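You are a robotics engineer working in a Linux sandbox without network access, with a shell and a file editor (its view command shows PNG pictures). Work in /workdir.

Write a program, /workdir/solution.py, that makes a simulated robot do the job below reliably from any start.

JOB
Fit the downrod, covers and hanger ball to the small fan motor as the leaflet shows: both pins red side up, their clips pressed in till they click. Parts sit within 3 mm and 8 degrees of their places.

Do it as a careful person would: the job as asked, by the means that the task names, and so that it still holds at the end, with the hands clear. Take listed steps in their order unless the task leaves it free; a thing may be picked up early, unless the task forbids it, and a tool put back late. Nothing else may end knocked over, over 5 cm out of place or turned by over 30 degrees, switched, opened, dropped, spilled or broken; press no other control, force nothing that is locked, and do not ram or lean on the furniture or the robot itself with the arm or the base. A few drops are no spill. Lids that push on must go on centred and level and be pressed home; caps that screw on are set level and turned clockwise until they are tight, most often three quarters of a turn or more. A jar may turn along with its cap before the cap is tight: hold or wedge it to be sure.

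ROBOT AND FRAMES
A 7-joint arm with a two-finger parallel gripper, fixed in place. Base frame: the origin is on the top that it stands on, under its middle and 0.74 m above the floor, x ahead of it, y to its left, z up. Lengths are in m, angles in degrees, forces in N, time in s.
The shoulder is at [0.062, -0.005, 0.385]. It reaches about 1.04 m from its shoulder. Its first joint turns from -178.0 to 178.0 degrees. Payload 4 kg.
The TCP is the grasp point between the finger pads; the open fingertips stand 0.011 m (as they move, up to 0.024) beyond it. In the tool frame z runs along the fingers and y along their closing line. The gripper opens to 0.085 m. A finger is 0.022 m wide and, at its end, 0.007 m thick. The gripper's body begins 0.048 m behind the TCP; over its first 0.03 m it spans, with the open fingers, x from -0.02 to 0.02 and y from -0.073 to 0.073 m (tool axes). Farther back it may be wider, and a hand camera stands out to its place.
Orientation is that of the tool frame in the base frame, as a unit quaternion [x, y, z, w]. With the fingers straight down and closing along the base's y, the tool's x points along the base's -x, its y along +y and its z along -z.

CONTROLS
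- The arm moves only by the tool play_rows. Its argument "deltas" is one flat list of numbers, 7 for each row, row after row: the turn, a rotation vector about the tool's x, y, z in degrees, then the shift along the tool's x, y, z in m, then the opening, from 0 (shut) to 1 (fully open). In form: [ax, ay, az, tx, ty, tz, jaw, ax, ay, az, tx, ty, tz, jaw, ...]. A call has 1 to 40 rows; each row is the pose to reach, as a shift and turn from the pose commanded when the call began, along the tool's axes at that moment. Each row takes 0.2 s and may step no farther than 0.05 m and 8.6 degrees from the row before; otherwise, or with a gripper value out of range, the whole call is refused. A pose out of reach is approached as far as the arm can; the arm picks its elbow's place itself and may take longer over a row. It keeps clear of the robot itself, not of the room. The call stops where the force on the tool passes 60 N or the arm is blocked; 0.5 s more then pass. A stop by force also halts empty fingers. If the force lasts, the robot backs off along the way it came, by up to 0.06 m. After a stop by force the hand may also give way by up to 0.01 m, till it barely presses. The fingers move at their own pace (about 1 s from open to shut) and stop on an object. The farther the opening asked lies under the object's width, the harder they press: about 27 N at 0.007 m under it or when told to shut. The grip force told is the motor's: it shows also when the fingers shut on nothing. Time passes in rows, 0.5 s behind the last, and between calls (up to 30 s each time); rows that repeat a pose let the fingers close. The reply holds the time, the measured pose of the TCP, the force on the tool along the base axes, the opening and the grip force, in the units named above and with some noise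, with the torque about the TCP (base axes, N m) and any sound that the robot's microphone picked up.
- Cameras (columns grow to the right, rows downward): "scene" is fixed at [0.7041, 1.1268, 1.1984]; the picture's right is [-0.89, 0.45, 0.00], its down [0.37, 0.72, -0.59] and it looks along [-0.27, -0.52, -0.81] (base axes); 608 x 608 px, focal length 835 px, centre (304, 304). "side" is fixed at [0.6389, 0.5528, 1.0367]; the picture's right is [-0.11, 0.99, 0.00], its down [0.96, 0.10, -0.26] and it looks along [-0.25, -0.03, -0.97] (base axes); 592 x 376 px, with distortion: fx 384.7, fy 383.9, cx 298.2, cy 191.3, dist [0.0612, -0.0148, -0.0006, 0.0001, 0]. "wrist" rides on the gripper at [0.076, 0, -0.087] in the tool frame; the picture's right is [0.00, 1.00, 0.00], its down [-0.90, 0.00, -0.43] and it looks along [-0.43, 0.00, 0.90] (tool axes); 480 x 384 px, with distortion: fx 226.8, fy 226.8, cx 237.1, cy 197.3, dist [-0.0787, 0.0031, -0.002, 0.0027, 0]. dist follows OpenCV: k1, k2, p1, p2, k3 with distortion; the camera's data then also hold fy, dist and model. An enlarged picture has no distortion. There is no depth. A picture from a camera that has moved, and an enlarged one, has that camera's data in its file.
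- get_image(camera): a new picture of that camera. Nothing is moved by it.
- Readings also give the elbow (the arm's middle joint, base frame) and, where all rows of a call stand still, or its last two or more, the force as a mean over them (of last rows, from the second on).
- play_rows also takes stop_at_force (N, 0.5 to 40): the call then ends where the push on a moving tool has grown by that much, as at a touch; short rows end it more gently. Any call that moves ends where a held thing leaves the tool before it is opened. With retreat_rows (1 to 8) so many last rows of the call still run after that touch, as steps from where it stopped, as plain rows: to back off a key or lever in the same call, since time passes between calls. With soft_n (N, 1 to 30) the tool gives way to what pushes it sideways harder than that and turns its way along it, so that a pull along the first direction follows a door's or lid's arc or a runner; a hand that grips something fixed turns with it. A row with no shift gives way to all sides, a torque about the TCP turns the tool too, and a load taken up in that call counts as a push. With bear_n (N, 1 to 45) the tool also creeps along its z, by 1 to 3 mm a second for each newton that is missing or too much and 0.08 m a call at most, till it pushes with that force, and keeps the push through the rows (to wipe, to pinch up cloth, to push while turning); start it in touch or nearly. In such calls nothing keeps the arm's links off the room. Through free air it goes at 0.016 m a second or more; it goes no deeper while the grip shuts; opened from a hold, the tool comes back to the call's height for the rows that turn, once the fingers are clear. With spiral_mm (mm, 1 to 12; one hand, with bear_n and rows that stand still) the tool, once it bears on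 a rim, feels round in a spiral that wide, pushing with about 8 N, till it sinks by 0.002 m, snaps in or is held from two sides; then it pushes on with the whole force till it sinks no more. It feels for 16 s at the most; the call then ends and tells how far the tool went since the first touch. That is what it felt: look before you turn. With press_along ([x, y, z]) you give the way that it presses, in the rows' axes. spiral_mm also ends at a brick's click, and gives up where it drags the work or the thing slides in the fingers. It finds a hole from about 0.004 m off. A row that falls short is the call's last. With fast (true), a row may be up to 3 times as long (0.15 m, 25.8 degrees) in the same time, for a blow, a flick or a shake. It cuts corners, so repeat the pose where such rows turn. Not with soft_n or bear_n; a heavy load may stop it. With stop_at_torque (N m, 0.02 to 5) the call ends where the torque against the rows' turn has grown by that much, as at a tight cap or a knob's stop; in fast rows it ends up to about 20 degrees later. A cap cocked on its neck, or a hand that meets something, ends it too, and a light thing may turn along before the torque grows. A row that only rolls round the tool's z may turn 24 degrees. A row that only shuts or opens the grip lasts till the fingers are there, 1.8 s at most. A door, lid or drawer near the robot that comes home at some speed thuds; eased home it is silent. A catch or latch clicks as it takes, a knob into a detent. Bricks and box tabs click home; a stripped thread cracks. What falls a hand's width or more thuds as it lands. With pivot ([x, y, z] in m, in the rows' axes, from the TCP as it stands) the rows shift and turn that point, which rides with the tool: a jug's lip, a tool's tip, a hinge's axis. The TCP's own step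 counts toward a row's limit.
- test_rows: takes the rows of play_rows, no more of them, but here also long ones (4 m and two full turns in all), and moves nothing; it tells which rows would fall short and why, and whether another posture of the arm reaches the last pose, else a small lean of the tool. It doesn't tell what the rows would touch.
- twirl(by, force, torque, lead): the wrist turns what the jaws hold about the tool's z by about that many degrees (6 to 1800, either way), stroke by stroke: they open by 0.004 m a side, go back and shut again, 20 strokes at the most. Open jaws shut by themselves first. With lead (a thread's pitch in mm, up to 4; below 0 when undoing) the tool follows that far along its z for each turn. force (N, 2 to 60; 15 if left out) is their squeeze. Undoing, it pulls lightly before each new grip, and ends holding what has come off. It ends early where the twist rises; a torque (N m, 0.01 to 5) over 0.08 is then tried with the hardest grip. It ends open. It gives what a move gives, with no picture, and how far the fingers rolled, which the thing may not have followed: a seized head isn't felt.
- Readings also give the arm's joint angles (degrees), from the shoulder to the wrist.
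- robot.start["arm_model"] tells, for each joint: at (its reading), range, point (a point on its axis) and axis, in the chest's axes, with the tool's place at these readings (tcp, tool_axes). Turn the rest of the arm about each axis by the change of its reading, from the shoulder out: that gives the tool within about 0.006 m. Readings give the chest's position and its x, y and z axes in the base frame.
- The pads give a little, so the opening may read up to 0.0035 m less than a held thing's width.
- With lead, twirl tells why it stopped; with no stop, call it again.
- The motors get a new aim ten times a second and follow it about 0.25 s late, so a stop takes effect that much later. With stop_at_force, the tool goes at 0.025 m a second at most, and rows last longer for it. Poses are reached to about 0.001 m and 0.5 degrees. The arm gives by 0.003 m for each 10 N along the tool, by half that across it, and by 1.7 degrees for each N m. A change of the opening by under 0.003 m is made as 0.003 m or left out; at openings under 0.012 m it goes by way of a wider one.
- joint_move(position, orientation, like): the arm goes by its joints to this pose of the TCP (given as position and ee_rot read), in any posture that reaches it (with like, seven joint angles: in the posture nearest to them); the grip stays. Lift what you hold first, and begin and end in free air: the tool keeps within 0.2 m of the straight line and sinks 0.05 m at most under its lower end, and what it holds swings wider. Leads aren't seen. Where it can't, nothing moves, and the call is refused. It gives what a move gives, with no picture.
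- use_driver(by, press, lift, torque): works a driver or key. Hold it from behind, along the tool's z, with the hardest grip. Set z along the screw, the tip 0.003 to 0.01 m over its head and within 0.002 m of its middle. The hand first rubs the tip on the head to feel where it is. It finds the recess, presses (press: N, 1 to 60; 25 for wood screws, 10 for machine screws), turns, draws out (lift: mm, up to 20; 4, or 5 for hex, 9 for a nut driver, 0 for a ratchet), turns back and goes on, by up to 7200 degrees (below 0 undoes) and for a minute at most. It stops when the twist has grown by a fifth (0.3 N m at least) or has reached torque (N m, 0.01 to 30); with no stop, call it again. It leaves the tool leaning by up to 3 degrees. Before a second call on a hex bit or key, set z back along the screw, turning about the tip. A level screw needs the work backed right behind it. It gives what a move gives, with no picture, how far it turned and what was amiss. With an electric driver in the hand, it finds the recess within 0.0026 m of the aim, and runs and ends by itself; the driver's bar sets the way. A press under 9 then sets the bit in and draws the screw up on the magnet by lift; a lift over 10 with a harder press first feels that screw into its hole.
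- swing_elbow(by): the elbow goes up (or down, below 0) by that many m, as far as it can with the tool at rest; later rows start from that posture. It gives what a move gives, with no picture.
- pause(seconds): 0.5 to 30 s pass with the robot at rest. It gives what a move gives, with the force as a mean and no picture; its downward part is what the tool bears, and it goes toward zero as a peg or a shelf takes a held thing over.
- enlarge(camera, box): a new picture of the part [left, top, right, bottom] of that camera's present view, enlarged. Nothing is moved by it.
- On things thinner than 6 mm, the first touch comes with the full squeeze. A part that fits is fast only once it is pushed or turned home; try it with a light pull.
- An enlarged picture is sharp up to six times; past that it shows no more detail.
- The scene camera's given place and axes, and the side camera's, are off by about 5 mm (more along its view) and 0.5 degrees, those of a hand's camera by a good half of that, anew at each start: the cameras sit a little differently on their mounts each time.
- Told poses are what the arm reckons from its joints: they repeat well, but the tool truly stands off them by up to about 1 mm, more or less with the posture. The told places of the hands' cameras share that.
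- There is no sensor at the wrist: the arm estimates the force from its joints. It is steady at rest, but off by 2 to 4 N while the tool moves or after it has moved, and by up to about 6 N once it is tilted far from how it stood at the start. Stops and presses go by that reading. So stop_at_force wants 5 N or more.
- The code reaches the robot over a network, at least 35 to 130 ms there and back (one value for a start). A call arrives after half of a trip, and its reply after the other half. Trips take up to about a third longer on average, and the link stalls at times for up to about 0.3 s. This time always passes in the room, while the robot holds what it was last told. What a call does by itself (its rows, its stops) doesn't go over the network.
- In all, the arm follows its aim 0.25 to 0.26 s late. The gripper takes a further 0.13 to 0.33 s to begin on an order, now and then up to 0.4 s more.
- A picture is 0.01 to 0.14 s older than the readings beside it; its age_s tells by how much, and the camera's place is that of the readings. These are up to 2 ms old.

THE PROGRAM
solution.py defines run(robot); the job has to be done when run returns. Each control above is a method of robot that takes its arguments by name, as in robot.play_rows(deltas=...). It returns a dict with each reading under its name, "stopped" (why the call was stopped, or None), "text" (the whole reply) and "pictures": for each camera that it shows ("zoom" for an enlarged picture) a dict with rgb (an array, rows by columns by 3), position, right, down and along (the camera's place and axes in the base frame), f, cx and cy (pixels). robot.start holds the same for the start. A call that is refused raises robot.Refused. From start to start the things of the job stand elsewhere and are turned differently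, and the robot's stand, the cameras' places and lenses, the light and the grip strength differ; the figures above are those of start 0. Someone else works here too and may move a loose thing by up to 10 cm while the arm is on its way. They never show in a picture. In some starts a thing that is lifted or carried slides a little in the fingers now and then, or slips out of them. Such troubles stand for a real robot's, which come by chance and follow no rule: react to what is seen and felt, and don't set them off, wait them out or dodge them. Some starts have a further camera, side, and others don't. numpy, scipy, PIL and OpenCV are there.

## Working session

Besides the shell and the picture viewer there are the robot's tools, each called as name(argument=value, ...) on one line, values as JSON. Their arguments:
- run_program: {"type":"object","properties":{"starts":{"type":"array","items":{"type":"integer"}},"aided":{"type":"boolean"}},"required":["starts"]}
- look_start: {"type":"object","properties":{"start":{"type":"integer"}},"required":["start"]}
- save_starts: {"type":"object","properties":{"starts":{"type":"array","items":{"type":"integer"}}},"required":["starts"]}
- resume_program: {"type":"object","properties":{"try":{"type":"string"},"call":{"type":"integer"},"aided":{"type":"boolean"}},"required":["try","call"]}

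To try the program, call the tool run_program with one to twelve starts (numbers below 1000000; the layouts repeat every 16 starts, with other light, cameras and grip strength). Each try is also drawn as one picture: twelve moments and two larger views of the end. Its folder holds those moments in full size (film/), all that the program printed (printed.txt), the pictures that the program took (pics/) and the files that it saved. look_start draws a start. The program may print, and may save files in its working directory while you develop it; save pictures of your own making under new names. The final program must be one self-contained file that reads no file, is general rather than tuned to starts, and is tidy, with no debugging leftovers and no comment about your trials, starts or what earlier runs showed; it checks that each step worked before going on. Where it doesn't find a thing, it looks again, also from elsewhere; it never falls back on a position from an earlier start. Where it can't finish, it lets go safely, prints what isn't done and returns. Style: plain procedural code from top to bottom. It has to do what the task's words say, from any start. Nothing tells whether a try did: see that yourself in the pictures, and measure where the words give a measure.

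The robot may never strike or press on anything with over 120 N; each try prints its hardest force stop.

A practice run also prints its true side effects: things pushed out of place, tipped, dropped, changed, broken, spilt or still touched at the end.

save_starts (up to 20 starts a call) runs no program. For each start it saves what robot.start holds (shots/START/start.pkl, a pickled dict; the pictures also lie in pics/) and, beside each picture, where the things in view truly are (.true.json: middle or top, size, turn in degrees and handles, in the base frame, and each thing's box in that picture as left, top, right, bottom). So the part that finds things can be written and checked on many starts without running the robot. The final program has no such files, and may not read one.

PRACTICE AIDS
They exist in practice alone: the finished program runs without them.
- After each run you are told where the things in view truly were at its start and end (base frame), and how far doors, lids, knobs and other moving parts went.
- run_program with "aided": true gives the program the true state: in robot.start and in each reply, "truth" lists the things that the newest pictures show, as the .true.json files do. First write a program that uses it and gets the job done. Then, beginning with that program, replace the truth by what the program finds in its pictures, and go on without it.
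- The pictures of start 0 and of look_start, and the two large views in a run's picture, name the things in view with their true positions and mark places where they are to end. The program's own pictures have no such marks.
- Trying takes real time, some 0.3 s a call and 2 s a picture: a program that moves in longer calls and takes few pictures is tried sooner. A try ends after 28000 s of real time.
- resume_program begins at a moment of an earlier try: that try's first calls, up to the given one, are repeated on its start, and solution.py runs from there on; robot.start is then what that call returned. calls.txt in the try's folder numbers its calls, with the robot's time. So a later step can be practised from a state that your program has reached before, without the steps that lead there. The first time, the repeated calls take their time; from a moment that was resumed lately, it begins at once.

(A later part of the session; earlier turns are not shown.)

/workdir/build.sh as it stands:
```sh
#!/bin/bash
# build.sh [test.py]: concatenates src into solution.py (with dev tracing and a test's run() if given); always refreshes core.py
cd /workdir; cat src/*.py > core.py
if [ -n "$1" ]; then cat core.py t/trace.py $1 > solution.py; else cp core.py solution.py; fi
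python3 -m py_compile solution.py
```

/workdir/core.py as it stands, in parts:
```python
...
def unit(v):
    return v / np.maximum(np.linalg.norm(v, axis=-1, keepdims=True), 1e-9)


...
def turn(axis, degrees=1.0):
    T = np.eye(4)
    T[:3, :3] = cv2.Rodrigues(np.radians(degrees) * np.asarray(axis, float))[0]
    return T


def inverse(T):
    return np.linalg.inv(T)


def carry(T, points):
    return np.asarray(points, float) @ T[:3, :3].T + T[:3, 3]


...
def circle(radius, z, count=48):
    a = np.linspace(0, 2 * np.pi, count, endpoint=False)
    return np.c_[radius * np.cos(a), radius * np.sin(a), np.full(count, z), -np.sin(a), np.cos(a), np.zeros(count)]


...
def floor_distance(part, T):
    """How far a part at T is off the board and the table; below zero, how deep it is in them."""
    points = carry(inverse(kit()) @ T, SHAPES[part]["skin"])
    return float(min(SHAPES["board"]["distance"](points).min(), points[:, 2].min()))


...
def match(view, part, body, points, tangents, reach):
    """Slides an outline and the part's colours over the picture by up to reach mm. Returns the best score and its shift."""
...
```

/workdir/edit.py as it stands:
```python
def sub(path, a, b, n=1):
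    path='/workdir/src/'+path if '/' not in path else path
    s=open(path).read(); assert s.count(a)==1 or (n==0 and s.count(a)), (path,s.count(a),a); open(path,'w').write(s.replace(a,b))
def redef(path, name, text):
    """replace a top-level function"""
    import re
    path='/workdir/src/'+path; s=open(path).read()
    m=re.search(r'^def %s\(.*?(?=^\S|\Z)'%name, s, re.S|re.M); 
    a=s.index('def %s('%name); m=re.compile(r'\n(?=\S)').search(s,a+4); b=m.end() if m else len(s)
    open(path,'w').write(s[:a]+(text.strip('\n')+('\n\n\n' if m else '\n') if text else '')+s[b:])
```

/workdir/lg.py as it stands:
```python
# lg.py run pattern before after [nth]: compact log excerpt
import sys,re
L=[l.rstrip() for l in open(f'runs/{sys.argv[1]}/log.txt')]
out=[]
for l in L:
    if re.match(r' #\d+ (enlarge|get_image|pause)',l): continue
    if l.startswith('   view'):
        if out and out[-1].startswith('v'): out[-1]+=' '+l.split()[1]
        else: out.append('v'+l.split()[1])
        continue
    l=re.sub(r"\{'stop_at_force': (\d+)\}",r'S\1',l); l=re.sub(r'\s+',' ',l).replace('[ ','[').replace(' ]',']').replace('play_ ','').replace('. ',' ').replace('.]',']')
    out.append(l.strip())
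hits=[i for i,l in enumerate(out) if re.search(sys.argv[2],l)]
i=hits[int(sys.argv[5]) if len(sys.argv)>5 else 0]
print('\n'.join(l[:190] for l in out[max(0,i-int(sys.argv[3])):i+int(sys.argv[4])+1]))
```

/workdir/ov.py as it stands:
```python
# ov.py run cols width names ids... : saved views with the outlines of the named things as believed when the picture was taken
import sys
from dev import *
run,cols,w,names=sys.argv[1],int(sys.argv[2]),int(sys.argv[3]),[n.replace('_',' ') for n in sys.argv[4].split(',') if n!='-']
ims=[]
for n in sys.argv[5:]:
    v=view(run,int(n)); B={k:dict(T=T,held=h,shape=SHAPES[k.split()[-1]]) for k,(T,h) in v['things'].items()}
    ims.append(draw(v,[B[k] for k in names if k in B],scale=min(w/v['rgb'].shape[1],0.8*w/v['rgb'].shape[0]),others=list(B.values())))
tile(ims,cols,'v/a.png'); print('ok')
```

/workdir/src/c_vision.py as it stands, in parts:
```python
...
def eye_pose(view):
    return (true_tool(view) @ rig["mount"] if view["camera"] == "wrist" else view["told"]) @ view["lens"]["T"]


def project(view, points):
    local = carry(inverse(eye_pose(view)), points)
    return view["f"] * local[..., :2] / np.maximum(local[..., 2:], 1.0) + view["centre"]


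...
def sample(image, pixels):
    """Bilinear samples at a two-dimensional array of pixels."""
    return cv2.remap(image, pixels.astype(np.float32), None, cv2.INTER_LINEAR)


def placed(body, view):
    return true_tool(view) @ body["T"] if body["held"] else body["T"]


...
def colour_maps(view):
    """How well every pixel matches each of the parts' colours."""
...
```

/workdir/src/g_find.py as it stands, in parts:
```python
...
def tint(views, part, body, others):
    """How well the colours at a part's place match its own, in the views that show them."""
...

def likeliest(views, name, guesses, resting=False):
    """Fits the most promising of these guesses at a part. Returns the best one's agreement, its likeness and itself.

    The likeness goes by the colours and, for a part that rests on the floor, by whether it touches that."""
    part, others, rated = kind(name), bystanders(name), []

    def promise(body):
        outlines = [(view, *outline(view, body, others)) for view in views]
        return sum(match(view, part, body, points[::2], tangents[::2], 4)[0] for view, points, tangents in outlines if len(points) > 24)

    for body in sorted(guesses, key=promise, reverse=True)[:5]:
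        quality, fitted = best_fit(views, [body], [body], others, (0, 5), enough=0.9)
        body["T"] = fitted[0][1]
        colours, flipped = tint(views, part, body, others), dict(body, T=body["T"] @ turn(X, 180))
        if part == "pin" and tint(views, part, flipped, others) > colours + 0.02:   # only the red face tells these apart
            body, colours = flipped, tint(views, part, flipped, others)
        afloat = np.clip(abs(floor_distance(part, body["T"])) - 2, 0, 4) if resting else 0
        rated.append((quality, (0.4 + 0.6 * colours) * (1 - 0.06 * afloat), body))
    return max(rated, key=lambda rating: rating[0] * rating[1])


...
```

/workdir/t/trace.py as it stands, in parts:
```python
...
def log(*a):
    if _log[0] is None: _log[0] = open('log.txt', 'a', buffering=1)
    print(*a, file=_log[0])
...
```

View /workdir/v/a.png

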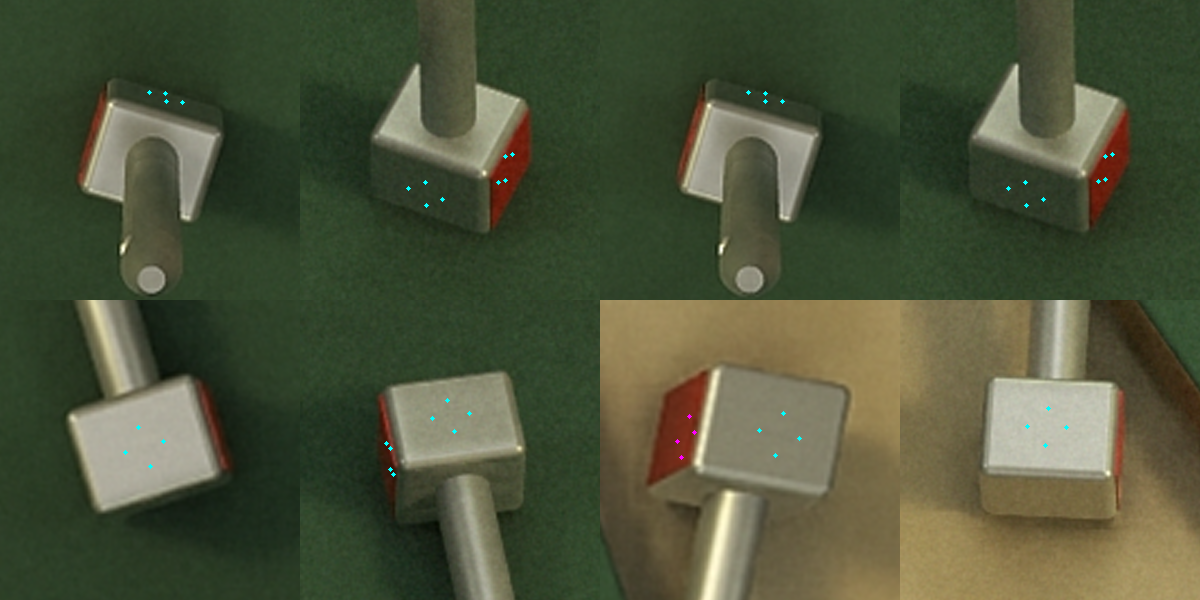

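```bash
cd /workdir && python3 - <<'EOF'
from edit import *
sub('g_find.py','''        body["T"] = fitted[0][1]
        colours, flipped = tint(views, part, body, others), dict(body, T=body["T"] @ turn(X, 180))
        if part == "pin" and tint(views, part, flipped, others) > colours + 0.02:   # only the red face tells these apart
            body, colours = flipped, tint(views, part, flipped, others)
        afloat = np.clip(abs(floor_distance(part, body["T"])) - 2, 0, 4) if resting else 0
        rated.append((quality, (0.4 + 0.6 * colours) * (1 - 0.06 * afloat), body))
''','''        body["T"] = fitted[0][1]
        flipped = dict(body, T=body["T"] @ turn(X, 180))
        if part == "pin" and redness(views, flipped) > max(0.3, redness(views, body)):
            body = flipped
        afloat = np.clip(abs(floor_distance(part, body["T"])) - 2, 0, 4) if resting else 0
        rated.append((quality, (0.4 + 0.6 * tint(views, part, body, others)) * (1 - 0.06 * afloat), body))
''')
sub('g_find.py','''def likeliest(views''','''def redness(views, pin):
    """How red the place of a pin's red face is, in the view that shows it best, if only as a sliver."""
    probes = np.array([circle(2, z, 4)[:, :3] + 5.5 * X for z in (6.8, 7.2, 7.6)])
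    facing = [view for view in views if unit(carry(inverse(placed(pin, view)), eye_pose(view)[:3, 3]))[2] > 0.03]
    return max((sample(colour_maps(view)["red"], project(view, carry(placed(pin, view), probes))).mean(axis=1).max()
                for view in facing), default=0.0)


def likeliest(views''')
EOF
./build.sh t/full.py && time python3 -m t.smoke 019_start165  2>&1 | cut -c1-230 | awk '{print}' | sed 's/cpu.*->/->/' | head -16
```

```text
165 18 lower pin True 0.94 colour 0.87 [238.2 107.2  15.9] [-12.4  -6.   -0.9] -> True [238.21 107.24  15.93] [-12.35  -5.99  -0.88] 0.94 fd -0.2
165 20 upper pin True 0.80 colour 0.88 [ 180.2 -203.4    8. ] [-34.6  10.9 -88.6] -> True [ 180.24 -203.44    7.97] [-34.65  10.93 -88.61] 0.80 fd -0.2
165 55 lower pin True 0.92 colour 0.92 [  84.2 -156.7   15.8] [-85.3  -6.1   0.4] -> True [  84.17 -156.73   15.85] [-85.29  -6.07   0.48] 0.92 fd -0.3
165 228 upper pin True 0.88 colour 0.89 [  70.  -142.5   15. ] [-174.8   -4.1   88.8] -> True [  69.97 -142.44   15.09] [-174.85   -4.07  -90.24] 0.88 fd 0.1
165 240 upper pin True 0.78 colour 0.88 [  87.  -155.9   15. ] [-74.4  -7.3  90.3] -> True [  86.69 -155.7    15.25] [-75.    -4.66 -89.38] 0.87 fd 0.1
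165 252 upper pin True 0.87 colour 0.96 [  93.4 -152.4   17. ] [-44.5  -5.4 179.9] -> True [  93.37 -152.41   16.97] [-44.48  -5.44 179.86] 0.87 fd 1.0
165 262 upper pin True 0.90 colour 0.90 [  97.6 -136.1   15.4] [ 15.3  -5.4 179.7] -> True [  97.55 -136.08   15.44] [ 15.3   -5.44 179.74] 0.90 fd -0.6
165 274 upper pin True 0.88 colour 0.80 [  81.4 -141.8   20. ] [ -1.5  89.3 142.9] -> True [  81.43 -141.78   20.01] [ -1.55  89.32 -37.17] 0.88 fd -0.1
165 284 upper pin True 0.87 colour 0.90 [  97.  -136.7   15.5] [ 15.5  -5.4 179.8] -> True [  96.98 -136.65   15.48] [ 15.54  -5.39 179.77] 0.87 fd -0.5
165 296 upper pin True 0.88 colour 0.81 [  81.9 -140.6   20.1] [ -5.1  89.3 139.2] -> True [  81.86 -140.62   20.08] [ -5.22  89.31 -41.  ] 0.88 fd -0.0
165 305 upper pin True 0.87 colour 0.95 [ 108.3 -113.3   15.6] [158.2  -4.   89.1] -> True [ 108.31 -113.26   15.56] [158.23  -3.98 -90.94] 0.87 fd 0.5
165 317 upper pin True 0.91 colour 0.88 [  84.4 -156.    15.2] [-81.5  -4.5  89.1] -> True [  84.33 -156.03   15.5 ] [-81.72  -4.62 -88.5 ] 0.93 fd 0.3
165 327 upper pin True 0.87 colour 0.96 [  94.1 -152.4   17.1] [ -44.3   -5.5 -179.9] -> True [  94.13 -152.42   17.06] [ -44.3    -5.53 -179.89] 0.87 fd 1.1
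165 337 upper pin True 0.89 colour 0.91 [  97.9 -136.4   15.5] [ 15.5  -5.4 179.8] -> True [  97.9  -136.37   15.54] [ 15.51  -5.37 179.81] 0.89 fd -0.4
165 349 upper pin True 0.90 colour 0.77 [  81.7 -140.9   20.1] [ -6.5  89.3 137.7] -> True [  81.67 -140.9    20.07] [ -6.52  89.32 -42.28] 0.90 fd -0.0
165 359 upper pin True 0.88 colour 0.91 [  97.6 -135.7   15.5] [ 14.9  -5.5 179.8] -> True [  97.56 -135.68   15.49] [ 14.9   -5.49 179.79] 0.88 fd -0.5
real	0m53.942s
user	0m53.925s
sys	0m0.186s
```

```bash
cd /workdir && python3 lg.py 019_start157 "TROUBLE" 25 12 0 | cut -c1-200; echo ==========; python3 lg.py 019_start157 "TROUBLE the ball" 50 25 0 | grep -v "^OBS\|^rod\|^v" | cut -c1-200
```

```text
ring change [0.2 -0.2 -0.1] [0 -1.3 -1.2] now [1.8 1.9 154.2] [0.2 12.3 6.7] misfit [10.5 0.8 14.2]
cover change [-0.4 1.4 0.4] [-0 0 -0] now [2.6 1.3 81.7] [-0.4 -0.3 0.1] misfit [-0.1 3.7 2]
rod change [0.1 -0.1 -0.1] [-0.5 0.1 -1.1] now [-0.6 0.1 90.9] [0.9 1.6 -0.6] misfit [-0.1 0.3 1.7]
#368 S15 t 520.7 [-4.5 6 179] [-28.5 -55.3 177.8] F [0.8 -0.9 1.1] w 56.8
#369 t 522.1 [-5.6 2.6 178.2] [-28.6 -55.2 177.7] F [0.5 0.4 1.5] w 56.8
#370 S10 t 524.5 [-5.7 3.1 167.3] [-28.7 -55.8 177.9] F [-1 0.6 7.7] w 56.8
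v166 167
OBSERVE ok ['ring', 'cover', 'rod'] [] 0.89 [[0.89, 0.48], [0.89, 0.43]] drift [-0.2 -0.4 0.6] [0.3 -0.3 0.1]
ring change [1.1 -0.8 0.2] [0.5 -8.8 -6.3] now [2.1 -0.7 145.1] [-0.2 3.1 0.3] misfit [1.5 0.3 3.3]
cover change [-0.6 -1.8 -0.1] [0 0 0.1] now [2 -0.5 81.6] [-0.4 -0.2 0.1] misfit [-0.3 2.8 1.1]
rod change [0 0.1 0] [0.5 -0.7 0.9] now [-0.6 0.2 90.9] [1.3 0.8 0.3] misfit [-0.1 0.3 0.9]
>> let_go ring
#374 t 528.9 [-5.6 3.2 166.9] [-28.7 -55.8 177.9] F [0.3 -0.1 3.1] w 75.7
#375 t 531.6 [-3.2 2.4 215.3] [-28.3 -54.9 177.3] F [1.9 0.6 1.3] w 75.9
v168 169
OBSERVE ok ['ring', 'cover', 'rod'] [] 0.92 [[0.95, 0.5], [0.9, 0.48]] drift [0.2 -0.2 0.1] [0.2 -0.4 0.1]
ring change [-0.6 0.1 0.1] [0 -3.2 -0.1] now [1.4 -0.6 143.7] [-0.2 -0 0.2] misfit [0 0.3 0.3]
cover change [-0.6 -0.1 0.1] [0 -0.1 -0] now [1.4 -0.6 81.7] [-0.4 -0.3 0.1] misfit [-0.1 2.1 0.6]
rod change [0.1 0 -0.1] [-0.4 -0.5 -0.1] now [-0.5 0.2 90.8] [0.9 0.3 0.3] misfit [-0.2 0.2 0.5]
DONE ring [0 0.3 0.3] [1.4 -0.6 143.7] [-0.2 -0 0.2]
==== checkpoint ring call 378
PLAN canopy cpu 5 ('[53.1 30.7 61.9] [-60 0 164]', 'w 4 cost 0', 'direct short 0 roll 0')
>> pick canopy
#379 t 540.5 [-3.2 2.6 215.1] [-28.5 -54.9 177.5] F [2.1 1.1 1.4] w 20.7
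>> stand_tall
TROUBLE the arm found no clear way
>> recover canopy
#380 t 545.5 [-3.2 2.6 215.1] [-28.5 -54.9 177.5] F [2.2 1.2 1.6] w 20.7 {'out of reach, approached as far as the arm can': 'row 1 (row 1: joint 4 at its end (1 is at the shoulder); short by
PLAN canopy cpu 5 ('[-15.9 59.3 61.9] [15 0 164]', 'w 4 cost 0', 'direct short 0 roll 0')
>> pick canopy
#381 t 555.0 [-4 2.4 340.6] [-28.4 -54.9 177.4] F [1.1 -0.2 0.6] w 19.6
#382 joint t 560.0 [147 236.9 265.5] [-53.6 -11.2 -131] F [0.2 0.2 3.3] w 19.6 [0 47 -54 115 -28 -12 -3]
#383 joint t 565.5 [-122.3 20.2 339.9] [-104.8 0.3 164] F [0.8 0.1 0.5] w 19.6 [19 23 0 92 3 81 -80]
#384 t 568.3 [-122.6 20.1 114.3] [-104.6 0.3 163.9] F [-0.7 -0.7 2.6] w 19.6
v170 171
OBSERVE ok ['canopy'] [] 0.90 [[0.99, 0.71], [0.8, 0.42]] drift [-0.6 0.1 -0.2] [-0 -0.1 -0]
canopy change [0.5 -1.2 -0.2] [0 -0.1 -0.1] now [-195 39.3 9.1] [-119.9 -0 -0.1]
#388 S8 t 572.9 [-132.9 22.5 85.1] [-105.2 -0.2 163.9] F [0.8 -0.2 2.4] w 19.6
==========
#497 S15 t 706.4 [6.4 3.1 300.1] [-17.2 -11.7 178.8] F [0.7 0.6 1.2] w 32.0
#498 t 707.8 [2.7 3.2 300.5] [-17.2 -11.8 178.9] F [1.5 -0.1 1.2] w 32.0
#499 {'stop_at_force': 10.0} t 710.0 [2.9 2.9 297.4] [-17.2 -12.2 178.5] F [1.8 0.6 1.8] w 32.0 STOP row 8: the force on the tool changed by
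ball change [-0 0 -0.1] [0 -0 0] now [1.8 2 242.8] [-2.5 2.1 -0.9] misfit [47.7 3 3.2]
#503 S15 t 713.0 [2.7 2.8 300.5] [-17.2 -12.2 178.5] F [1.4 0.1 0.1] w 32.0
#504 t 714.5 [5 4.8 300.3] [-17.1 -12 178.4] F [1.3 -1.4 0.2] w 32.0
#505 S10 t 716.6 [5.3 5.1 297.5] [-17.2 -12.2 178.5] F [1.2 1.1 0.8] w 32.0 STOP row 7: the force on the tool changed by
ball change [-0.2 0 0.1] [-0 0.3 0.1] now [3.9 3.9 242.9] [-2.5 2.4 -0.9] misfit [47.8 5.6 3.3]
#509 S15 t 719.7 [5 4.9 300.5] [-17.2 -12.2 178.5] F [0.5 1.2 -0.5] w 32.0
#510 t 721.4 [5.1 0.4 300] [-17.1 -12 178.4] F [2 1.8 -0.4] w 32.0
#511 S10 t 723.4 [6.1 0.4 297.4] [-17.1 -12 178.4] F [0.8 -0.1 1.9] w 32.0 STOP row 7: the force on the tool changed by
ball change [-0.1 0 -0.1] [-0 0 0] now [3.2 -0.1 242.7] [-2.5 2.5 -0.8] misfit [47.6 2.3 3.3]
#515 S15 t 726.4 [5.1 0.5 300.3] [-17.1 -12 178.4] F [0.1 0 -0] w 32.0
#516 t 728.1 [7.5 2.4 300.5] [-17.1 -12 178.4] F [1.2 -1.5 0.7] w 32.0
#517 S10 t 730.2 [7.9 2.3 297.5] [-17.1 -12 178.4] F [-0.3 0.1 2] w 32.0 STOP row 7: the force on the tool changed by
ball change [-0 0.1 0.2] [0 0.1 0.1] now [5.2 2 242.8] [-2.5 2.6 -0.7] misfit [47.7 5.2 3.7]
#521 S15 t 733.2 [7.3 2.3 299.7] [-17.2 -12.2 178.5] F [0.2 0.9 0.5] w 32.0
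#522 t 735.0 [1.9 3.3 300.3] [-17.2 -12.2 178.5] F [2 1 0.4] w 32.0
#523 S10 t 737.3 [2.4 3.1 296.6] [-17.2 -12.3 178.4] F [0.5 1.5 0.4] w 32.0 STOP row 8: the force on the tool changed by
ball change [-0 -0 -0.3] [-0 -0.1 -0.1] now [-0.4 2.9 242.1] [-2.5 2.4 -0.5] misfit [47 3.1 3.4]
#527 S15 t 740.5 [2.1 2.9 300.4] [-17.3 -12.3 178.9] F [0.6 0.7 0.6] w 32.0
#528 t 742.1 [4.7 5.9 299.9] [-17.3 -12.3 178.9] F [0.5 0.1 0.3] w 32.0
#529 S10 t 744.3 [5.7 5.8 297.2] [-17.1 -12.4 178.5] F [0.3 0.3 0.5] w 32.0 STOP row 8: the force on the tool changed by
ball change [0 0 0.2] [0 -0 0] now [2.2 4.8 242.5] [-2.6 2.7 -0.4] misfit [47.4 5.8 3.8]
#533 S15 t 747.4 [4.7 5.2 300.4] [-17.3 -11.9 178.8] F [0.1 0.1 -1] w 32.0
#534 t 749.3 [4.6 -0.7 300.5] [-17.3 -11.9 178.8] F [0.2 0.9 -0.2] w 32.0
#535 S10 t 751.3 [4.8 -0.6 297.2] [-17.3 -11.9 178.8] F [0.5 0.8 2] w 32.0 STOP row 7: the force on the tool changed by
ball change [-0 -0.1 -0.1] [-0.1 0 -0.1] now [1.9 -0.4 242.3] [-2.6 2.7 -0.3] misfit [47.2 1.6 3.7]
#539 S15 t 754.3 [4.1 -0.3 300.6] [-17.3 -11.9 178.8] F [0.4 -0.4 0.2] w 32.0
TROUBLE the ball does not slide home
>> recover ball
#540 S15 t 758.0 [4.3 -0.5 321.8] [-17.3 -11.9 178.8] F [1.2 0.9 -0.2] w 32.0
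>> put_aside ball
>> lay_down ball
#541 joint t 761.2 [-82.3 -139 279.6] [-39.7 -14.3 -179.8] F [-0.1 0.1 0.6] w 32.0 [-1 23 -4 104 2 38 1]
#542 t 763.5 [-82.3 -137.7 106.9] [-39.6 -14.3 -179.9] F [1.3 -0.6 1.9] w 32.0
ball change [0 0.1 -0.1] [-0.1 -0 0] now [-79.3 -139.1 53.5] [-24.8 -0.1 0]
#546 S6 t 767.9 [-82.2 -139.6 68.7] [-39.6 -14.3 -179.9] F [0.5 0.5 1.8] w 32.0
#547 S6 t 769.7 [-82.2 -138.1 63.7] [-40.1 -14.5 179.7] F [1.2 -0.4 4] w 32.0
>> let_go ball
#548 t 771.2 [-82.3 -138.1 62.6] [-40.1 -14.5 179.7] F [1.3 -1 1.6] w 49.9
#549 t 773.6 [-82.3 -137.8 113.4] [-40.1 -14.5 179.7] F [-0.1 0.5 -0.4] w 49.9
#550 joint t 775.6 [-73.4 -145.9 187.7] [-41.8 -10.1 179.8] F [1.6 0 1.3] w 49.9 [2 35 -1 104 1 31 -1]
LIKELIEST ball of 48 q 0.94 colour 1.00 [-79.4 -140 9.4] [-25.8 -0 -0] cpu 1
RECOGNISE ball True True [-80.4 -139.8 9.8] [-25.3 -0 -0.3] cpu 1
PLAN ball cpu 2 ('[0 0 53.8] [-15 0 180]', 'w 32 cost 0', 'direct short 0 roll 0')
>> pick ball
#554 joint t 782.3 [-79.7 -139.9 108] [-40.6 -0.1 -179.9] F [0.6 -0.2 0.2] w 49.9 [2 47 -1 97 2 36 0]
ball change [0.1 0.2 0] [0 -0.1 -0] now [-79.3 -139.9 9.4] [-25.7 -0.1 -0]
#558 S8 t 786.6 [-80.1 -139.9 78.1] [-40.6 0.2 179.9] F [-0.4 -0.4 1.6] w 49.9
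```

```bash
cd /workdir && python3 lg.py 019_start157 ">> bring_in ball" 8 75 0 | cut -c1-200
```

```text
#436 S8 t 645.9 [273.3 56.2 64.1] [-45 -11.6 -179.8] F [-0.4 0.9 2] w 49.9
#437 t 647.8 [273.3 56.3 63.9] [-44.9 -11.6 -179.8] F [-0.1 1 1.9] w 32.0
>> lift ball
#438 S20 t 649.7 [273 56.2 76.7] [-45 -11.6 -179.8] F [-1.4 0.3 0.2] w 32.0
#439 t 651.9 [273.1 56.1 108.9] [-45 -11.6 -179.8] F [0.6 0.6 -0.1] w 32.0
v192 193
OBSERVE ok ['ball'] [] 0.91 [[0.92, 1.0], [0.9, 1.0]] drift [-0.5 0.1 0.5] [0 -0.1 0]
ball change [-0.4 -0 0.2] [-0 -0.2 -0.2] now [274.8 55.3 54] [-30 0.1 0.1]
>> bring_in ball
#443 t 655.0 [273 56.4 159.4] [-44.9 -11.5 -179.8] F [0.7 0.4 -0.1] w 32.0
#444 joint t 658.3 [5.4 5.2 321.3] [-17.8 -10.7 179.1] F [1.7 0.1 0.4] w 32.0 [22 22 -2 97 1 50 4]
v194 195
OBSERVE ok ['rod'] [] 0.89 [[0.85, 0.27], [0.92, 0.54]] drift [-0.2 -0.1 -0.3] [0 0 0.1]
rod change [-0.6 -2.1 -0] [0.3 -0 -0] now [1.8 -0.5 91] [-2.5 1.2 -0.8] misfit [-0 3.1 3.6]
v196 197
OBSERVE ok ['ball', 'rod'] [] 0.90 [[0.91, 1.0], [0.88, 1.0]] drift [-0.2 -0.2 0.8] [0 0 0.2]
ball change [-0.1 -0 -0.5] [-0 -0.1 -0.1] now [6.8 4.6 266.1] [-3 0.9 -0.8] misfit [71.2 2.3 0.5]
rod change [-0.1 -0 0.1] [-0.4 0.2 -0.2] now [1.8 -0.5 91.1] [-3 1.4 -1] misfit [0.1 1.1 4.4]
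#450 S8 t 662.2 [5.4 2.2 309.7] [-17.2 -10.3 179] F [1 0.1 1.2] w 32.0
v198 199
OBSERVE ok ['ball', 'rod'] [] 0.91 [[0.94, 1.0], [0.87, 1.0]] drift [-1.2 -0.6 0.9] [0.1 -0 0.2]
ball change [0 0 0.3] [0 0.1 0] now [5.5 2.7 254.8] [-2.5 1.5 -0.6] misfit [59.7 0.7 0.9]
rod change [0 -0.1 0] [1.1 0.1 -0.3] now [1.8 -0.6 91.1] [-1.9 1.5 -1.2] misfit [0.1 1.2 3.6]
#454 S8 t 665.0 [5.7 4 304.9] [-16.6 -10.4 178.1] F [1.1 -0.2 2.7] w 32.0
v200 201
OBSERVE ok ['ball', 'rod'] [] 0.91 [[0.93, 1.0], [0.89, 1.0]] drift [-2.3 -0 1.2] [0.1 -0.1 0.2]
ball change [0 0 -0.1] [0 -0 -0] now [4.5 2.9 249.5] [-2 1.7 -1.6] misfit [54.3 1.9 0.8]
rod change [0 0 0.1] [-0.7 0.1 0.2] now [1.8 -0.6 91.2] [-2.6 1.6 -1] misfit [0.2 1.1 4.1]
#458 S8 t 667.8 [7.2 2.2 301.5] [-17.2 -10.4 178.6] F [-0.9 0.1 2.4] w 32.0
>> slide_home ball
#459 {'stop_at_force': 7.0} t 670.0 [7.8 1.9 298] [-17.2 -10.4 178.6] F [-0.8 0.8 1.2] w 32.0 STOP row 8: the force on the tool changed by
v202 203
OBSERVE ok ['ball', 'rod'] [] 0.90 [[0.94, 0.97], [0.85, 1.0]] drift [-2.3 0 0.9] [0 -0.1 0.2]
ball change [-0.3 0.1 0.3] [0.1 0.6 0.2] now [5.6 1.7 242.5] [-2.4 2.2 -0.9] misfit [47.4 1 1.2]
rod change [-0 -0 -0] [0.4 -0.5 -0] now [1.8 -0.6 91.2] [-2.2 1.1 -1.1] misfit [0.2 1.2 3.6]
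#463 S15 t 673.0 [7.2 1.9 300.8] [-17.2 -10.4 178.6] F [0.1 -0.3 -0.2] w 32.0
v204 205
OBSERVE ok ['ball', 'rod'] [] 0.91 [[0.94, 0.97], [0.87, 1.0]] drift [-2.4 -0 0.8] [0 -0.1 0.2]
ball change [-0 0 -0] [-0 -0 0] now [5.4 1.8 245.5] [-2.4 2.2 -0.8] misfit [50.4 1.4 1.4]
rod change [-0 -0 -0] [0.1 -0.2 -0.1] now [1.7 -0.6 91.2] [-2.1 0.9 -1.1] misfit [0.2 1.2 3.5]
#467 S12 t 676.1 [4.5 3.4 301.3] [-17.2 -11.9 178.7] F [1.9 -1.1 0.9] w 32.0
#468 t 677.0 [5.8 3.1 301.1] [-17.2 -11.7 178.8] F [0.7 -0.6 1.4] w 32.0
#469 {'stop_at_force': 7.5} t 679.0 [6.2 2.4 297.8] [-17.2 -11.7 178.8] F [0.3 -0.1 1.7] w 32.0 STOP row 7: the force on the tool changed by
v206 207
OBSERVE ok ['ball', 'rod'] [] 0.90 [[0.93, 0.97], [0.87, 1.0]] drift [-2.8 -0.3 0.8] [0 -0.1 0.2]
ball change [-0.1 -0 -0] [-0 0.1 -0] now [4.3 2.3 242.5] [-2.4 0.9 -1] misfit [47.3 1 1.1]
rod change [-0 -0.1 0] [0.7 -0.3 0.1] now [1.7 -0.7 91.2] [-1.4 0.6 -1.1] misfit [0.2 1.3 2.7]
#473 S15 t 682.0 [5 2.8 301] [-17.2 -11.8 178.9] F [0.2 -0.1 -0.1] w 32.0
#474 t 683.0 [3.3 2.9 300.5] [-17.2 -11.8 178.9] F [0.1 -0.6 -0.1] w 32.0
#475 {'stop_at_force': 8.0} t 684.8 [4.2 2.7 297.7] [-17.2 -11.8 178.9] F [-0.9 -0.2 3.9] w 32.0 STOP row 6: the force on the tool changed by
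v208 209
OBSERVE ok ['ball', 'rod'] [] 0.90 [[0.94, 0.97], [0.85, 1.0]] drift [-2.7 0.1 0.7] [0 -0.1 0.2]
ball change [-0 0 0.1] [0 0.1 0.1] now [3.5 2.3 243] [-2.4 1 -1] misfit [47.8 0.9 1.4]
rod change [-0 0 -0] [0.2 -0.2 0.2] now [1.7 -0.7 91.2] [-1.2 0.4 -0.9] misfit [0.2 1.3 2.5]
#479 S15 t 687.8 [3.3 3.4 301.2] [-17.2 -11.7 178.8] F [-0.6 0.8 1.6] w 32.0
#480 t 688.9 [4.5 4.3 300.6] [-17.2 -11.9 178.7] F [-0.8 -0.6 2] w 32.0
#481 {'stop_at_force': 8.5} t 691.0 [5.4 3.6 297.5] [-17.2 -11.9 178.7] F [0.7 -0.7 0.7] w 32.0 STOP row 8: the force on the tool changed by
v210 211
OBSERVE ok ['ball', 'rod'] [] 0.90 [[0.94, 0.97], [0.86, 1.0]] drift [-2.6 0.3 0.5] [0 -0.1 0.2]
ball change [-0.6 0.3 0.1] [-0 1 0.4] now [3.9 3.5 242.7] [-2.4 2 -0.7] misfit [47.6 2.9 2.4]
rod change [-0 0 -0] [0.3 -0.3 0.2] now [1.7 -0.7 91.2] [-0.9 0.1 -0.7] misfit [0.2 1.3 2.1]
#485 S15 t 694.2 [4.8 3.9 300.9] [-17.2 -11.7 178.8] F [1.1 -0.6 -1.8] w 32.0
#486 t 695.2 [4.8 3 300.8] [-17.2 -11.7 178.8] F [0.8 -0.6 -1.2] w 32.0
#487 {'stop_at_force': 9.0} t 697.2 [5.8 2.4 297.5] [-17.2 -11.7 178.8] F [0.7 -0.4 0.9] w 32.0 STOP row 6: the force on the tool changed by
v212 213
OBSERVE ok ['ball', 'rod'] [] 0.91 [[0.95, 0.97], [0.87, 1.0]] drift [-2.1 0.3 0.5] [0 -0.1 0.2]
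ball change [-0 -0 -0.1] [-0 0 0] now [3.8 1.9 243] [-2.4 2 -0.7] misfit [47.8 2.9 2.8]
rod change [-0.1 -0 -0] [0.1 -0.3 0.1] now [1.6 -0.7 91.2] [-0.7 -0.2 -0.6] misfit [0.2 1.4 1.9]
#491 S15 t 700.3 [4.6 2.5 300.2] [-17.2 -11.7 178.8] F [1.2 -0.5 1] w 32.0
#492 t 701.3 [5.7 3.5 300.9] [-17.2 -11.7 178.8] F [1 -0.6 0.8] w 32.0
#493 {'stop_at_force': 9.5} t 703.4 [7.4 2.9 297.3] [-17.2 -11.7 178.8] F [1.5 -0.1 2.7] w 32.0 STOP row 7: the force on the tool changed by
v214 215
OBSERVE ok ['ball', 'rod'] [] 0.89 [[0.94, 0.97], [0.84, 1.0]] drift [-2.2 0.2 0.4] [0 -0.1 0.2]
ball change [-0.2 0.1 0.1] [0 0.4 0.1] now [5.3 2.4 243] [-2.4 2.4 -0.6] misfit [47.8 5.1 3.2]
rod change [-0 -0 -0] [0.1 -0.1 0.4] now [1.6 -0.7 91.1] [-0.6 -0.3 -0.1] misfit [0.1 1.4 1.7]
#497 S15 t 706.4 [6.4 3.1 300.1] [-17.2 -11.7 178.8] F [0.7 0.6 1.2] w 32.0
#498 t 707.8 [2.7 3.2 300.5] [-17.2 -11.8 178.9] F [1.5 -0.1 1.2] w 32.0
#499 {'stop_at_force': 10.0} t 710.0 [2.9 2.9 297.4] [-17.2 -12.2 178.5] F [1.8 0.6 1.8] w 32.0 STOP row 8: the force on the tool changed by
v216 217
OBSERVE ok ['ball', 'rod'] [] 0.90 [[0.94, 0.97], [0.85, 1.0]] drift [-2.3 0.3 0.4] [0 -0.1 0.1]
ball change [-0 0 -0.1] [0 -0 0] now [1.8 2 242.8] [-2.5 2.1 -0.9] misfit [47.7 3 3.2]
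rod change [-0 -0 -0] [0 -0.1 0.2] now [1.6 -0.7 91.1] [-0.6 -0.3 0] misfit [0.1 1.4 1.7]
#503 S15 t 713.0 [2.7 2.8 300.5] [-17.2 -12.2 178.5] F [1.4 0.1 0.1] w 32.0
#504 t 714.5 [5 4.8 300.3] [-17.1 -12 178.4] F [1.3 -1.4 0.2] w 32.0
```

```bash
cd /workdir && python3 lg.py 019_start157 ">> bring_in ball" 0 36 1 | cut -c1-200; rm -f v/a.png; python3 ov.py 019_start157 4 380 ball,rod 194 195 196 197 202 203 204 205
```

```text
>> bring_in ball
#569 t 802.1 [-80.2 -140.3 280] [-41.1 0.2 179.9] F [0.2 -0.6 0.1] w 32.0
#570 joint t 803.9 [-0.3 0.2 321.2] [-16.2 -0.5 180] F [0.6 0.4 0.6] w 32.0 [21 28 -1 86 1 66 6]
v240 241
OBSERVE ok ['rod'] [] 0.90 [[0.87, 0.44], [0.93, 0.55]] drift [-0.1 0.2 0.1] [0 0 -0]
rod change [0.8 -0.2 -0] [0.3 -0 0] now [2.3 -0.9 91.1] [-0.5 -0.5 -0.1] misfit [0.1 1.2 1.7]
v242 243
OBSERVE ok ['ball', 'rod'] [] 0.88 [[0.9, 1.0], [0.85, 1.0]] drift [0.1 0.4 0] [0 0 0.1]
ball change [-0.1 0 -0.1] [0 0.1 0.1] now [0.8 -0.1 266.9] [-0.8 -0.4 0] misfit [71.8 0.6 0.4]
rod change [-0 0 -0] [0 0 0] now [2.3 -0.9 91.1] [-0.5 -0.4 -0.1] misfit [0.1 1.5 1.9]
#576 S8 t 807.8 [-0.2 -0.4 309.2] [-15.8 -0.4 -180] F [-0 1.3 1.4] w 32.0
v244 245
OBSERVE ok ['ball', 'rod'] [] 0.87 [[0.9, 1.0], [0.83, 1.0]] drift [0 0.5 -0.1] [0 0 0.1]
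ball change [0 0.1 0] [-0 -0 0.1] now [1.1 -0.3 255.6] [-0.4 -0.4 0.1] misfit [60.6 0.3 0.3]
rod change [-0 0 -0] [0.1 -0.1 -0] now [2.2 -0.9 91.1] [-0.4 -0.5 -0.1] misfit [0.1 1.5 1.8]
#580 S8 t 810.7 [-0.1 -0 304.2] [-15.7 -1 179.6] F [-0.1 -1.5 0.6] w 32.0
v246 247
OBSERVE ok ['ball', 'rod'] [] 0.88 [[0.91, 1.0], [0.84, 1.0]] drift [-0.2 0.3 -0.4] [0 0 0.2]
ball change [-0 -0 -0] [0 -0 -0] now [1.4 -0.8 250.3] [-0.3 -0.8 -0.4] misfit [55.3 0.7 0.5]
rod change [-0 -0 -0] [-0 -0 -0] now [2.2 -0.9 91] [-0.4 -0.5 -0.1] misfit [0 1.5 1.9]
#584 S8 t 813.7 [-0.8 -0.6 299] [-15.8 -0.4 -180] F [-0.1 0.1 1.7] w 32.0
>> slide_home ball
#585 {'stop_at_force': 7.0} t 821.1 [-0.7 -1 248.8] [-15.7 -0.4 -180] F [-0.4 0.4 2.3] w 32.0
v248 249
OBSERVE ok ['ball', 'rod'] [] 0.88 [[0.92, 1.0], [0.85, 1.0]] drift [-0.5 0.6 -0.3] [0 0 0.2]
ball change [-0.1 0 -0] [0 0.1 0] now [0.1 -0.8 195] [-0.3 -0.3 0.1] misfit [-0.1 1.5 0.1]
rod change [0 0 -0] [0.1 0.2 0.2] now [2.3 -0.9 91] [-0.4 -0.4 0.1] misfit [0 1.5 1.8]
>> let_go ball
#589 t 824.4 [-0.7 -1 248.8] [-15.7 -0.4 -180] F [-0.1 0.4 1.7] w 49.9
#590 t 826.9 [-0.4 -1 298.7] [-15.7 -0.5 180] F [-0.1 -0.5 0] w 49.9
v250 251
OBSERVE ok ['ball', 'rod'] [] 0.95 [[0.97, 1.0], [0.93, 1.0]] drift [-0.8 0.5 -0.1] [0 0 0.2]
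ball change [0 0 -0] [-0 0.5 0.1] now [0.2 -0.7 194.9] [-0.3 0.2 0.2] misfit [-0.1 1.8 0.4]
rod change [0 0 -0] [0.1 0.2 -0] now [2.3 -0.9 91] [-0.3 -0.2 0.1] misfit [0 1.5 1.7]
DONE ball [-0.1 1.8 0.4] [0.2 -0.7 194.9] [-0.3 0.2 0.2]
==== checkpoint ball call 593
PLAN upper pin cpu 3 ('[11.5 0 21.7] [0 0 180]', 'w 12 cost -12', 'direct short 0 roll 0')
ok
```

View /workdir/v/a.png

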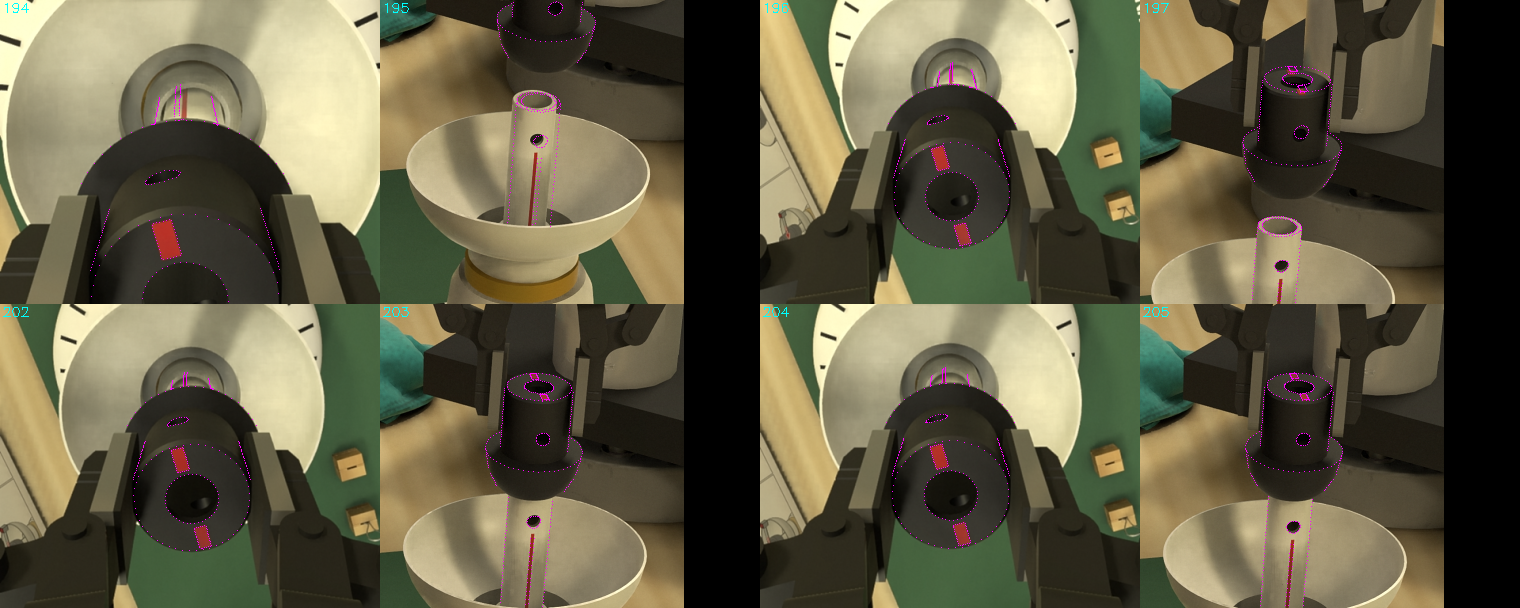

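```bash
cd /workdir && python3 lg.py 019_start157 ">> bring_in canopy" 0 48 0 | cut -c1-170 | grep -v "^#"; python3 - <<'EOF'
import glob,re
for d in sorted(glob.glob('/workdir/runs/01[79]_*')):
    L=open(d+'/log.txt').read().split('\n'); last=None; out=[]
    for l in L:
        m=re.match(r'\s+rod change.*now (\[.*?\]) (\[.*?\])',l)
        if m:
            import numpy as np
            p=np.array(m.group(1)[1:-1].split(),float); e=np.array(m.group(2)[1:-1].split(),float)
            last=p[:2]+152*np.radians([e[1],-e[2]])
        if l.startswith('DONE') and l.split()[1] in('cover','ring','canopy','ball'): out.append('%s %s'%(l.split()[1],np.round(last,1)))
    print(d[-3:],' | '.join(out))
EOF
```

```text
>> bring_in canopy
v176 177
OBSERVE ok ['rod'] [] 0.74 [[0.89, 0.3], [0.54, 0.58]] drift [-0.6 0.4 -0.5] [0 0.1 -0.1]
rod change [3.7 2 0] [-0.4 -0 0] now [3.2 2.3 90.8] [0.5 0.3 0.3] misfit [-0.2 4.1 0.8]
v178 179
OBSERVE ok ['canopy', 'cover', 'rod'] [] 0.86 [[0.93, 0.56], [0.77, 0.85]] drift [0.8 0.3 0.1] [0 0.1 -0.1]
canopy change [0 0.1 0.1] [0 0.2 0.2] now [2.5 -0.5 263.3] [-0.5 -0.3 0.4] misfit [109.7 1.6 0.4]
cover change [-0.2 -0.2 -0.1] [-0 -0 0.7] now [4.9 1.3 81.6] [-0.8 -0.3 0.8] misfit [-0.3 2.2 1.5]
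rod change [-0.2 -0.1 0.1] [-1.8 0.7 -0.3] now [3 2.2 90.9] [-1.3 1 -0.1] misfit [-0.1 0.4 2.4]
v180 181
OBSERVE ok ['canopy', 'cover', 'rod'] [] 0.82 [[0.94, 0.56], [0.65, 0.85]] drift [1.3 -0.1 0.2] [0 0.2 -0]
canopy change [0.2 0.2 0.2] [0 -0.3 -0] now [4.3 0.1 248.7] [-0.5 -0.6 0.4] misfit [95.2 0.7 0.6]
cover change [0.1 0.5 -0.1] [0 0.1 0.1] now [5 1.9 81.5] [-0.8 -0.2 0.8] misfit [-0.4 2.3 1.9]
rod change [-0.1 -0.2 0.1] [-0.9 0.2 -0.3] now [2.9 2 91] [-2.2 1.2 -0.5] misfit [-0 0.6 3.3]
v182 183
OBSERVE ok ['canopy', 'cover', 'rod'] [] 0.81 [[0.9, 0.5], [0.71, 0.78]] drift [1.3 -0.4 -0.1] [0 0.2 0]
canopy change [-0 0.2 0.1] [-0 -0.1 0] now [5.3 0.6 177.6] [-0.9 -0.4 0.9] misfit [23.6 1.7 0.7]
cover change [-0.4 0.3 0.4] [0 -0.1 -0.6] now [4.6 2.1 82] [-0.8 -0.3 0.2] misfit [0.1 2 1.5]
rod change [-0 -0.1 -0.1] [-0.6 -0.2 -0.1] now [2.9 1.9 90.9] [-2.8 1 -0.5] misfit [-0.1 0.7 3.8]
>> slide_home canopy
v184 185
OBSERVE ok ['canopy', 'cover', 'rod'] [] 0.82 [[0.91, 0.41], [0.7, 0.75]] drift [1.7 -0.6 0.3] [0 0.2 0.1]
canopy change [0.1 0.3 0.6] [0 -0.1 -0.1] now [4.6 2.8 154.3] [-0.9 -0.5 0.4] misfit [0.2 0.4 0.4]
cover change [0.1 0.4 0.1] [-0 0 -0.2] now [4.8 2.5 82.1] [-0.8 -0.3 0] misfit [0.1 2.4 1.6]
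rod change [-0.1 -0.2 0] [0.1 0.1 -0.3] now [2.7 1.7 91] [-2.8 1.1 -0.8] misfit [-0 0.9 3.8]
>> let_go canopy
v186 187
OBSERVE ok ['canopy', 'cover', 'rod'] [] 0.85 [[0.93, 0.62], [0.77, 0.78]] drift [1.6 -0.6 -0.1] [0 0.1 0]
canopy change [0.3 -0.4 0.1] [-0 -0.1 0.7] now [4.9 2.4 154.4] [-0.9 -0.6 1.1] misfit [0.3 0.2 1.1]
cover change [0.3 0.1 0.1] [0 0 0] now [5.1 2.5 82.1] [-0.8 -0.3 0] misfit [0.2 2.9 1.7]
rod change [-0.1 -0.1 -0] [-0 0.1 0] now [2.6 1.6 91] [-2.8 1.2 -0.8] misfit [-0 1.1 3.9]
DONE canopy [0.3 0.2 1.1] [4.9 2.4 154.4] [-0.9 -0.6 1.1]
==== checkpoint canopy call 424
PLAN ball cpu 6 ('[2.6 -0.7 53.5] [165 -12 180]', 'w 32 cost 12', 'direct short 0 roll 0')
>> pick ball
v188 189
128 cover [0.3 0. ]
129 cover [-0.1  0.3] | ring [ 0.6 -0. ] | canopy [ 0.2 -0.2] | ball [-0.3  0.9]
130 cover [-0.9 -0.4] | ring [0.3 0. ] | canopy [ 3.4 -0.7] | ball [ 4.  -0.4]
131 cover [-0.7  1.2] | ring [-0.3  0.1] | canopy [ 0.2 -0.5] | ball [-0.4  0.5]
132 cover [-2.8 -0.3] | ring [-2.1 -0.6] | canopy [-1.8 -0. ] | ball [-1.  -1.3]
133 cover [-0.9  0.4] | ring [-0.6  0.6] | canopy [0.3 0.1] | ball [-0.2  0.4]
134 cover [-0.2 -0.9] | ring [ 5.4 -3.4] | canopy [ 2.2 -1.1] | ball [ 1.7 -1.1]
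135 cover [-0.9  0.9] | ring [0.2 0.1] | canopy [-0.5 -0.2] | ball [-0.6  0.2]
136 cover [-0.2  0.1] | ring [-0.7  0.6] | canopy [-0.2  0.2] | ball [0.7 0.2]
137 cover [-0.2 -0.2] | ring [-0.4  0.1] | canopy [ 0.  -0.1] | ball [ 0.6 -0.4]
140 cover [-0.5 -0.1] | ring [0.5 0.4] | canopy [-0.3  0.1] | ball [-0.2  0.8]
143 cover [ 0.  -1.2] | ring [ 0.4 -0.1] | canopy [0.  0.4] | ball [-0.9 -0.7]
154 cover [-0.5 -0.3] | ring [ 1.4 -0. ] | canopy [ 0.7 -0.5] | ball [ 0.  -0.9]
155 cover [-0.4  0.2] | ring [ 1.4 -0.8] | canopy [-0.6  1.2] | ball [ 0.7 -0. ]
157 cover [ 0.5 -1. ] | ring [ 0.3 -0.6] | canopy [5.8 3.7] | ball [ 1.8 -1.2]
158 cover [1.  0.7] | ring [-0.  -0.3] | canopy [-0.2  0.9] | ball [0.2 1.2]
160 cover [-0.7  0.3] | ring [-0.5 -0.1] | canopy [0.  1.4] | ball [-0.4  0.1]
162 cover [-0.6  0. ] | ring [-0.8  0.1] | canopy [0.2 0.2] | ball [ 0.4 -0.8]
164 cover [-3.3  0.6] | ring [ 0.7 -0.2] | canopy [-2.7  0.3] | ball [-1.9  0.1]
165 cover [-1.1  0.2] | ring [ 0.2 -0.3] | canopy [ 0.2 -0.4] | ball [ 1.2 -1.6]
167 cover [-0.6  0.4] | ring [0.1 0.2] | canopy [ 0.4 -0.3] | ball [ 1.2 -0.5]
169 cover [-0.9  1.5] | ring [0.4 0.5] | canopy [ 0.2 -0.9] | ball [ 0.6 -0.5]
172 cover [0.7 0.4] | ring [0.7 0.8] | canopy [ 0.6 -0.1] | ball [1.3 0.7]
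175 
```

```bash
cd /workdir && rm -f v/a.png; python3 ov.py 019_start157 4 380 rod,cover 176 177 178 179 184 185 186 187
```

```text
ok
```

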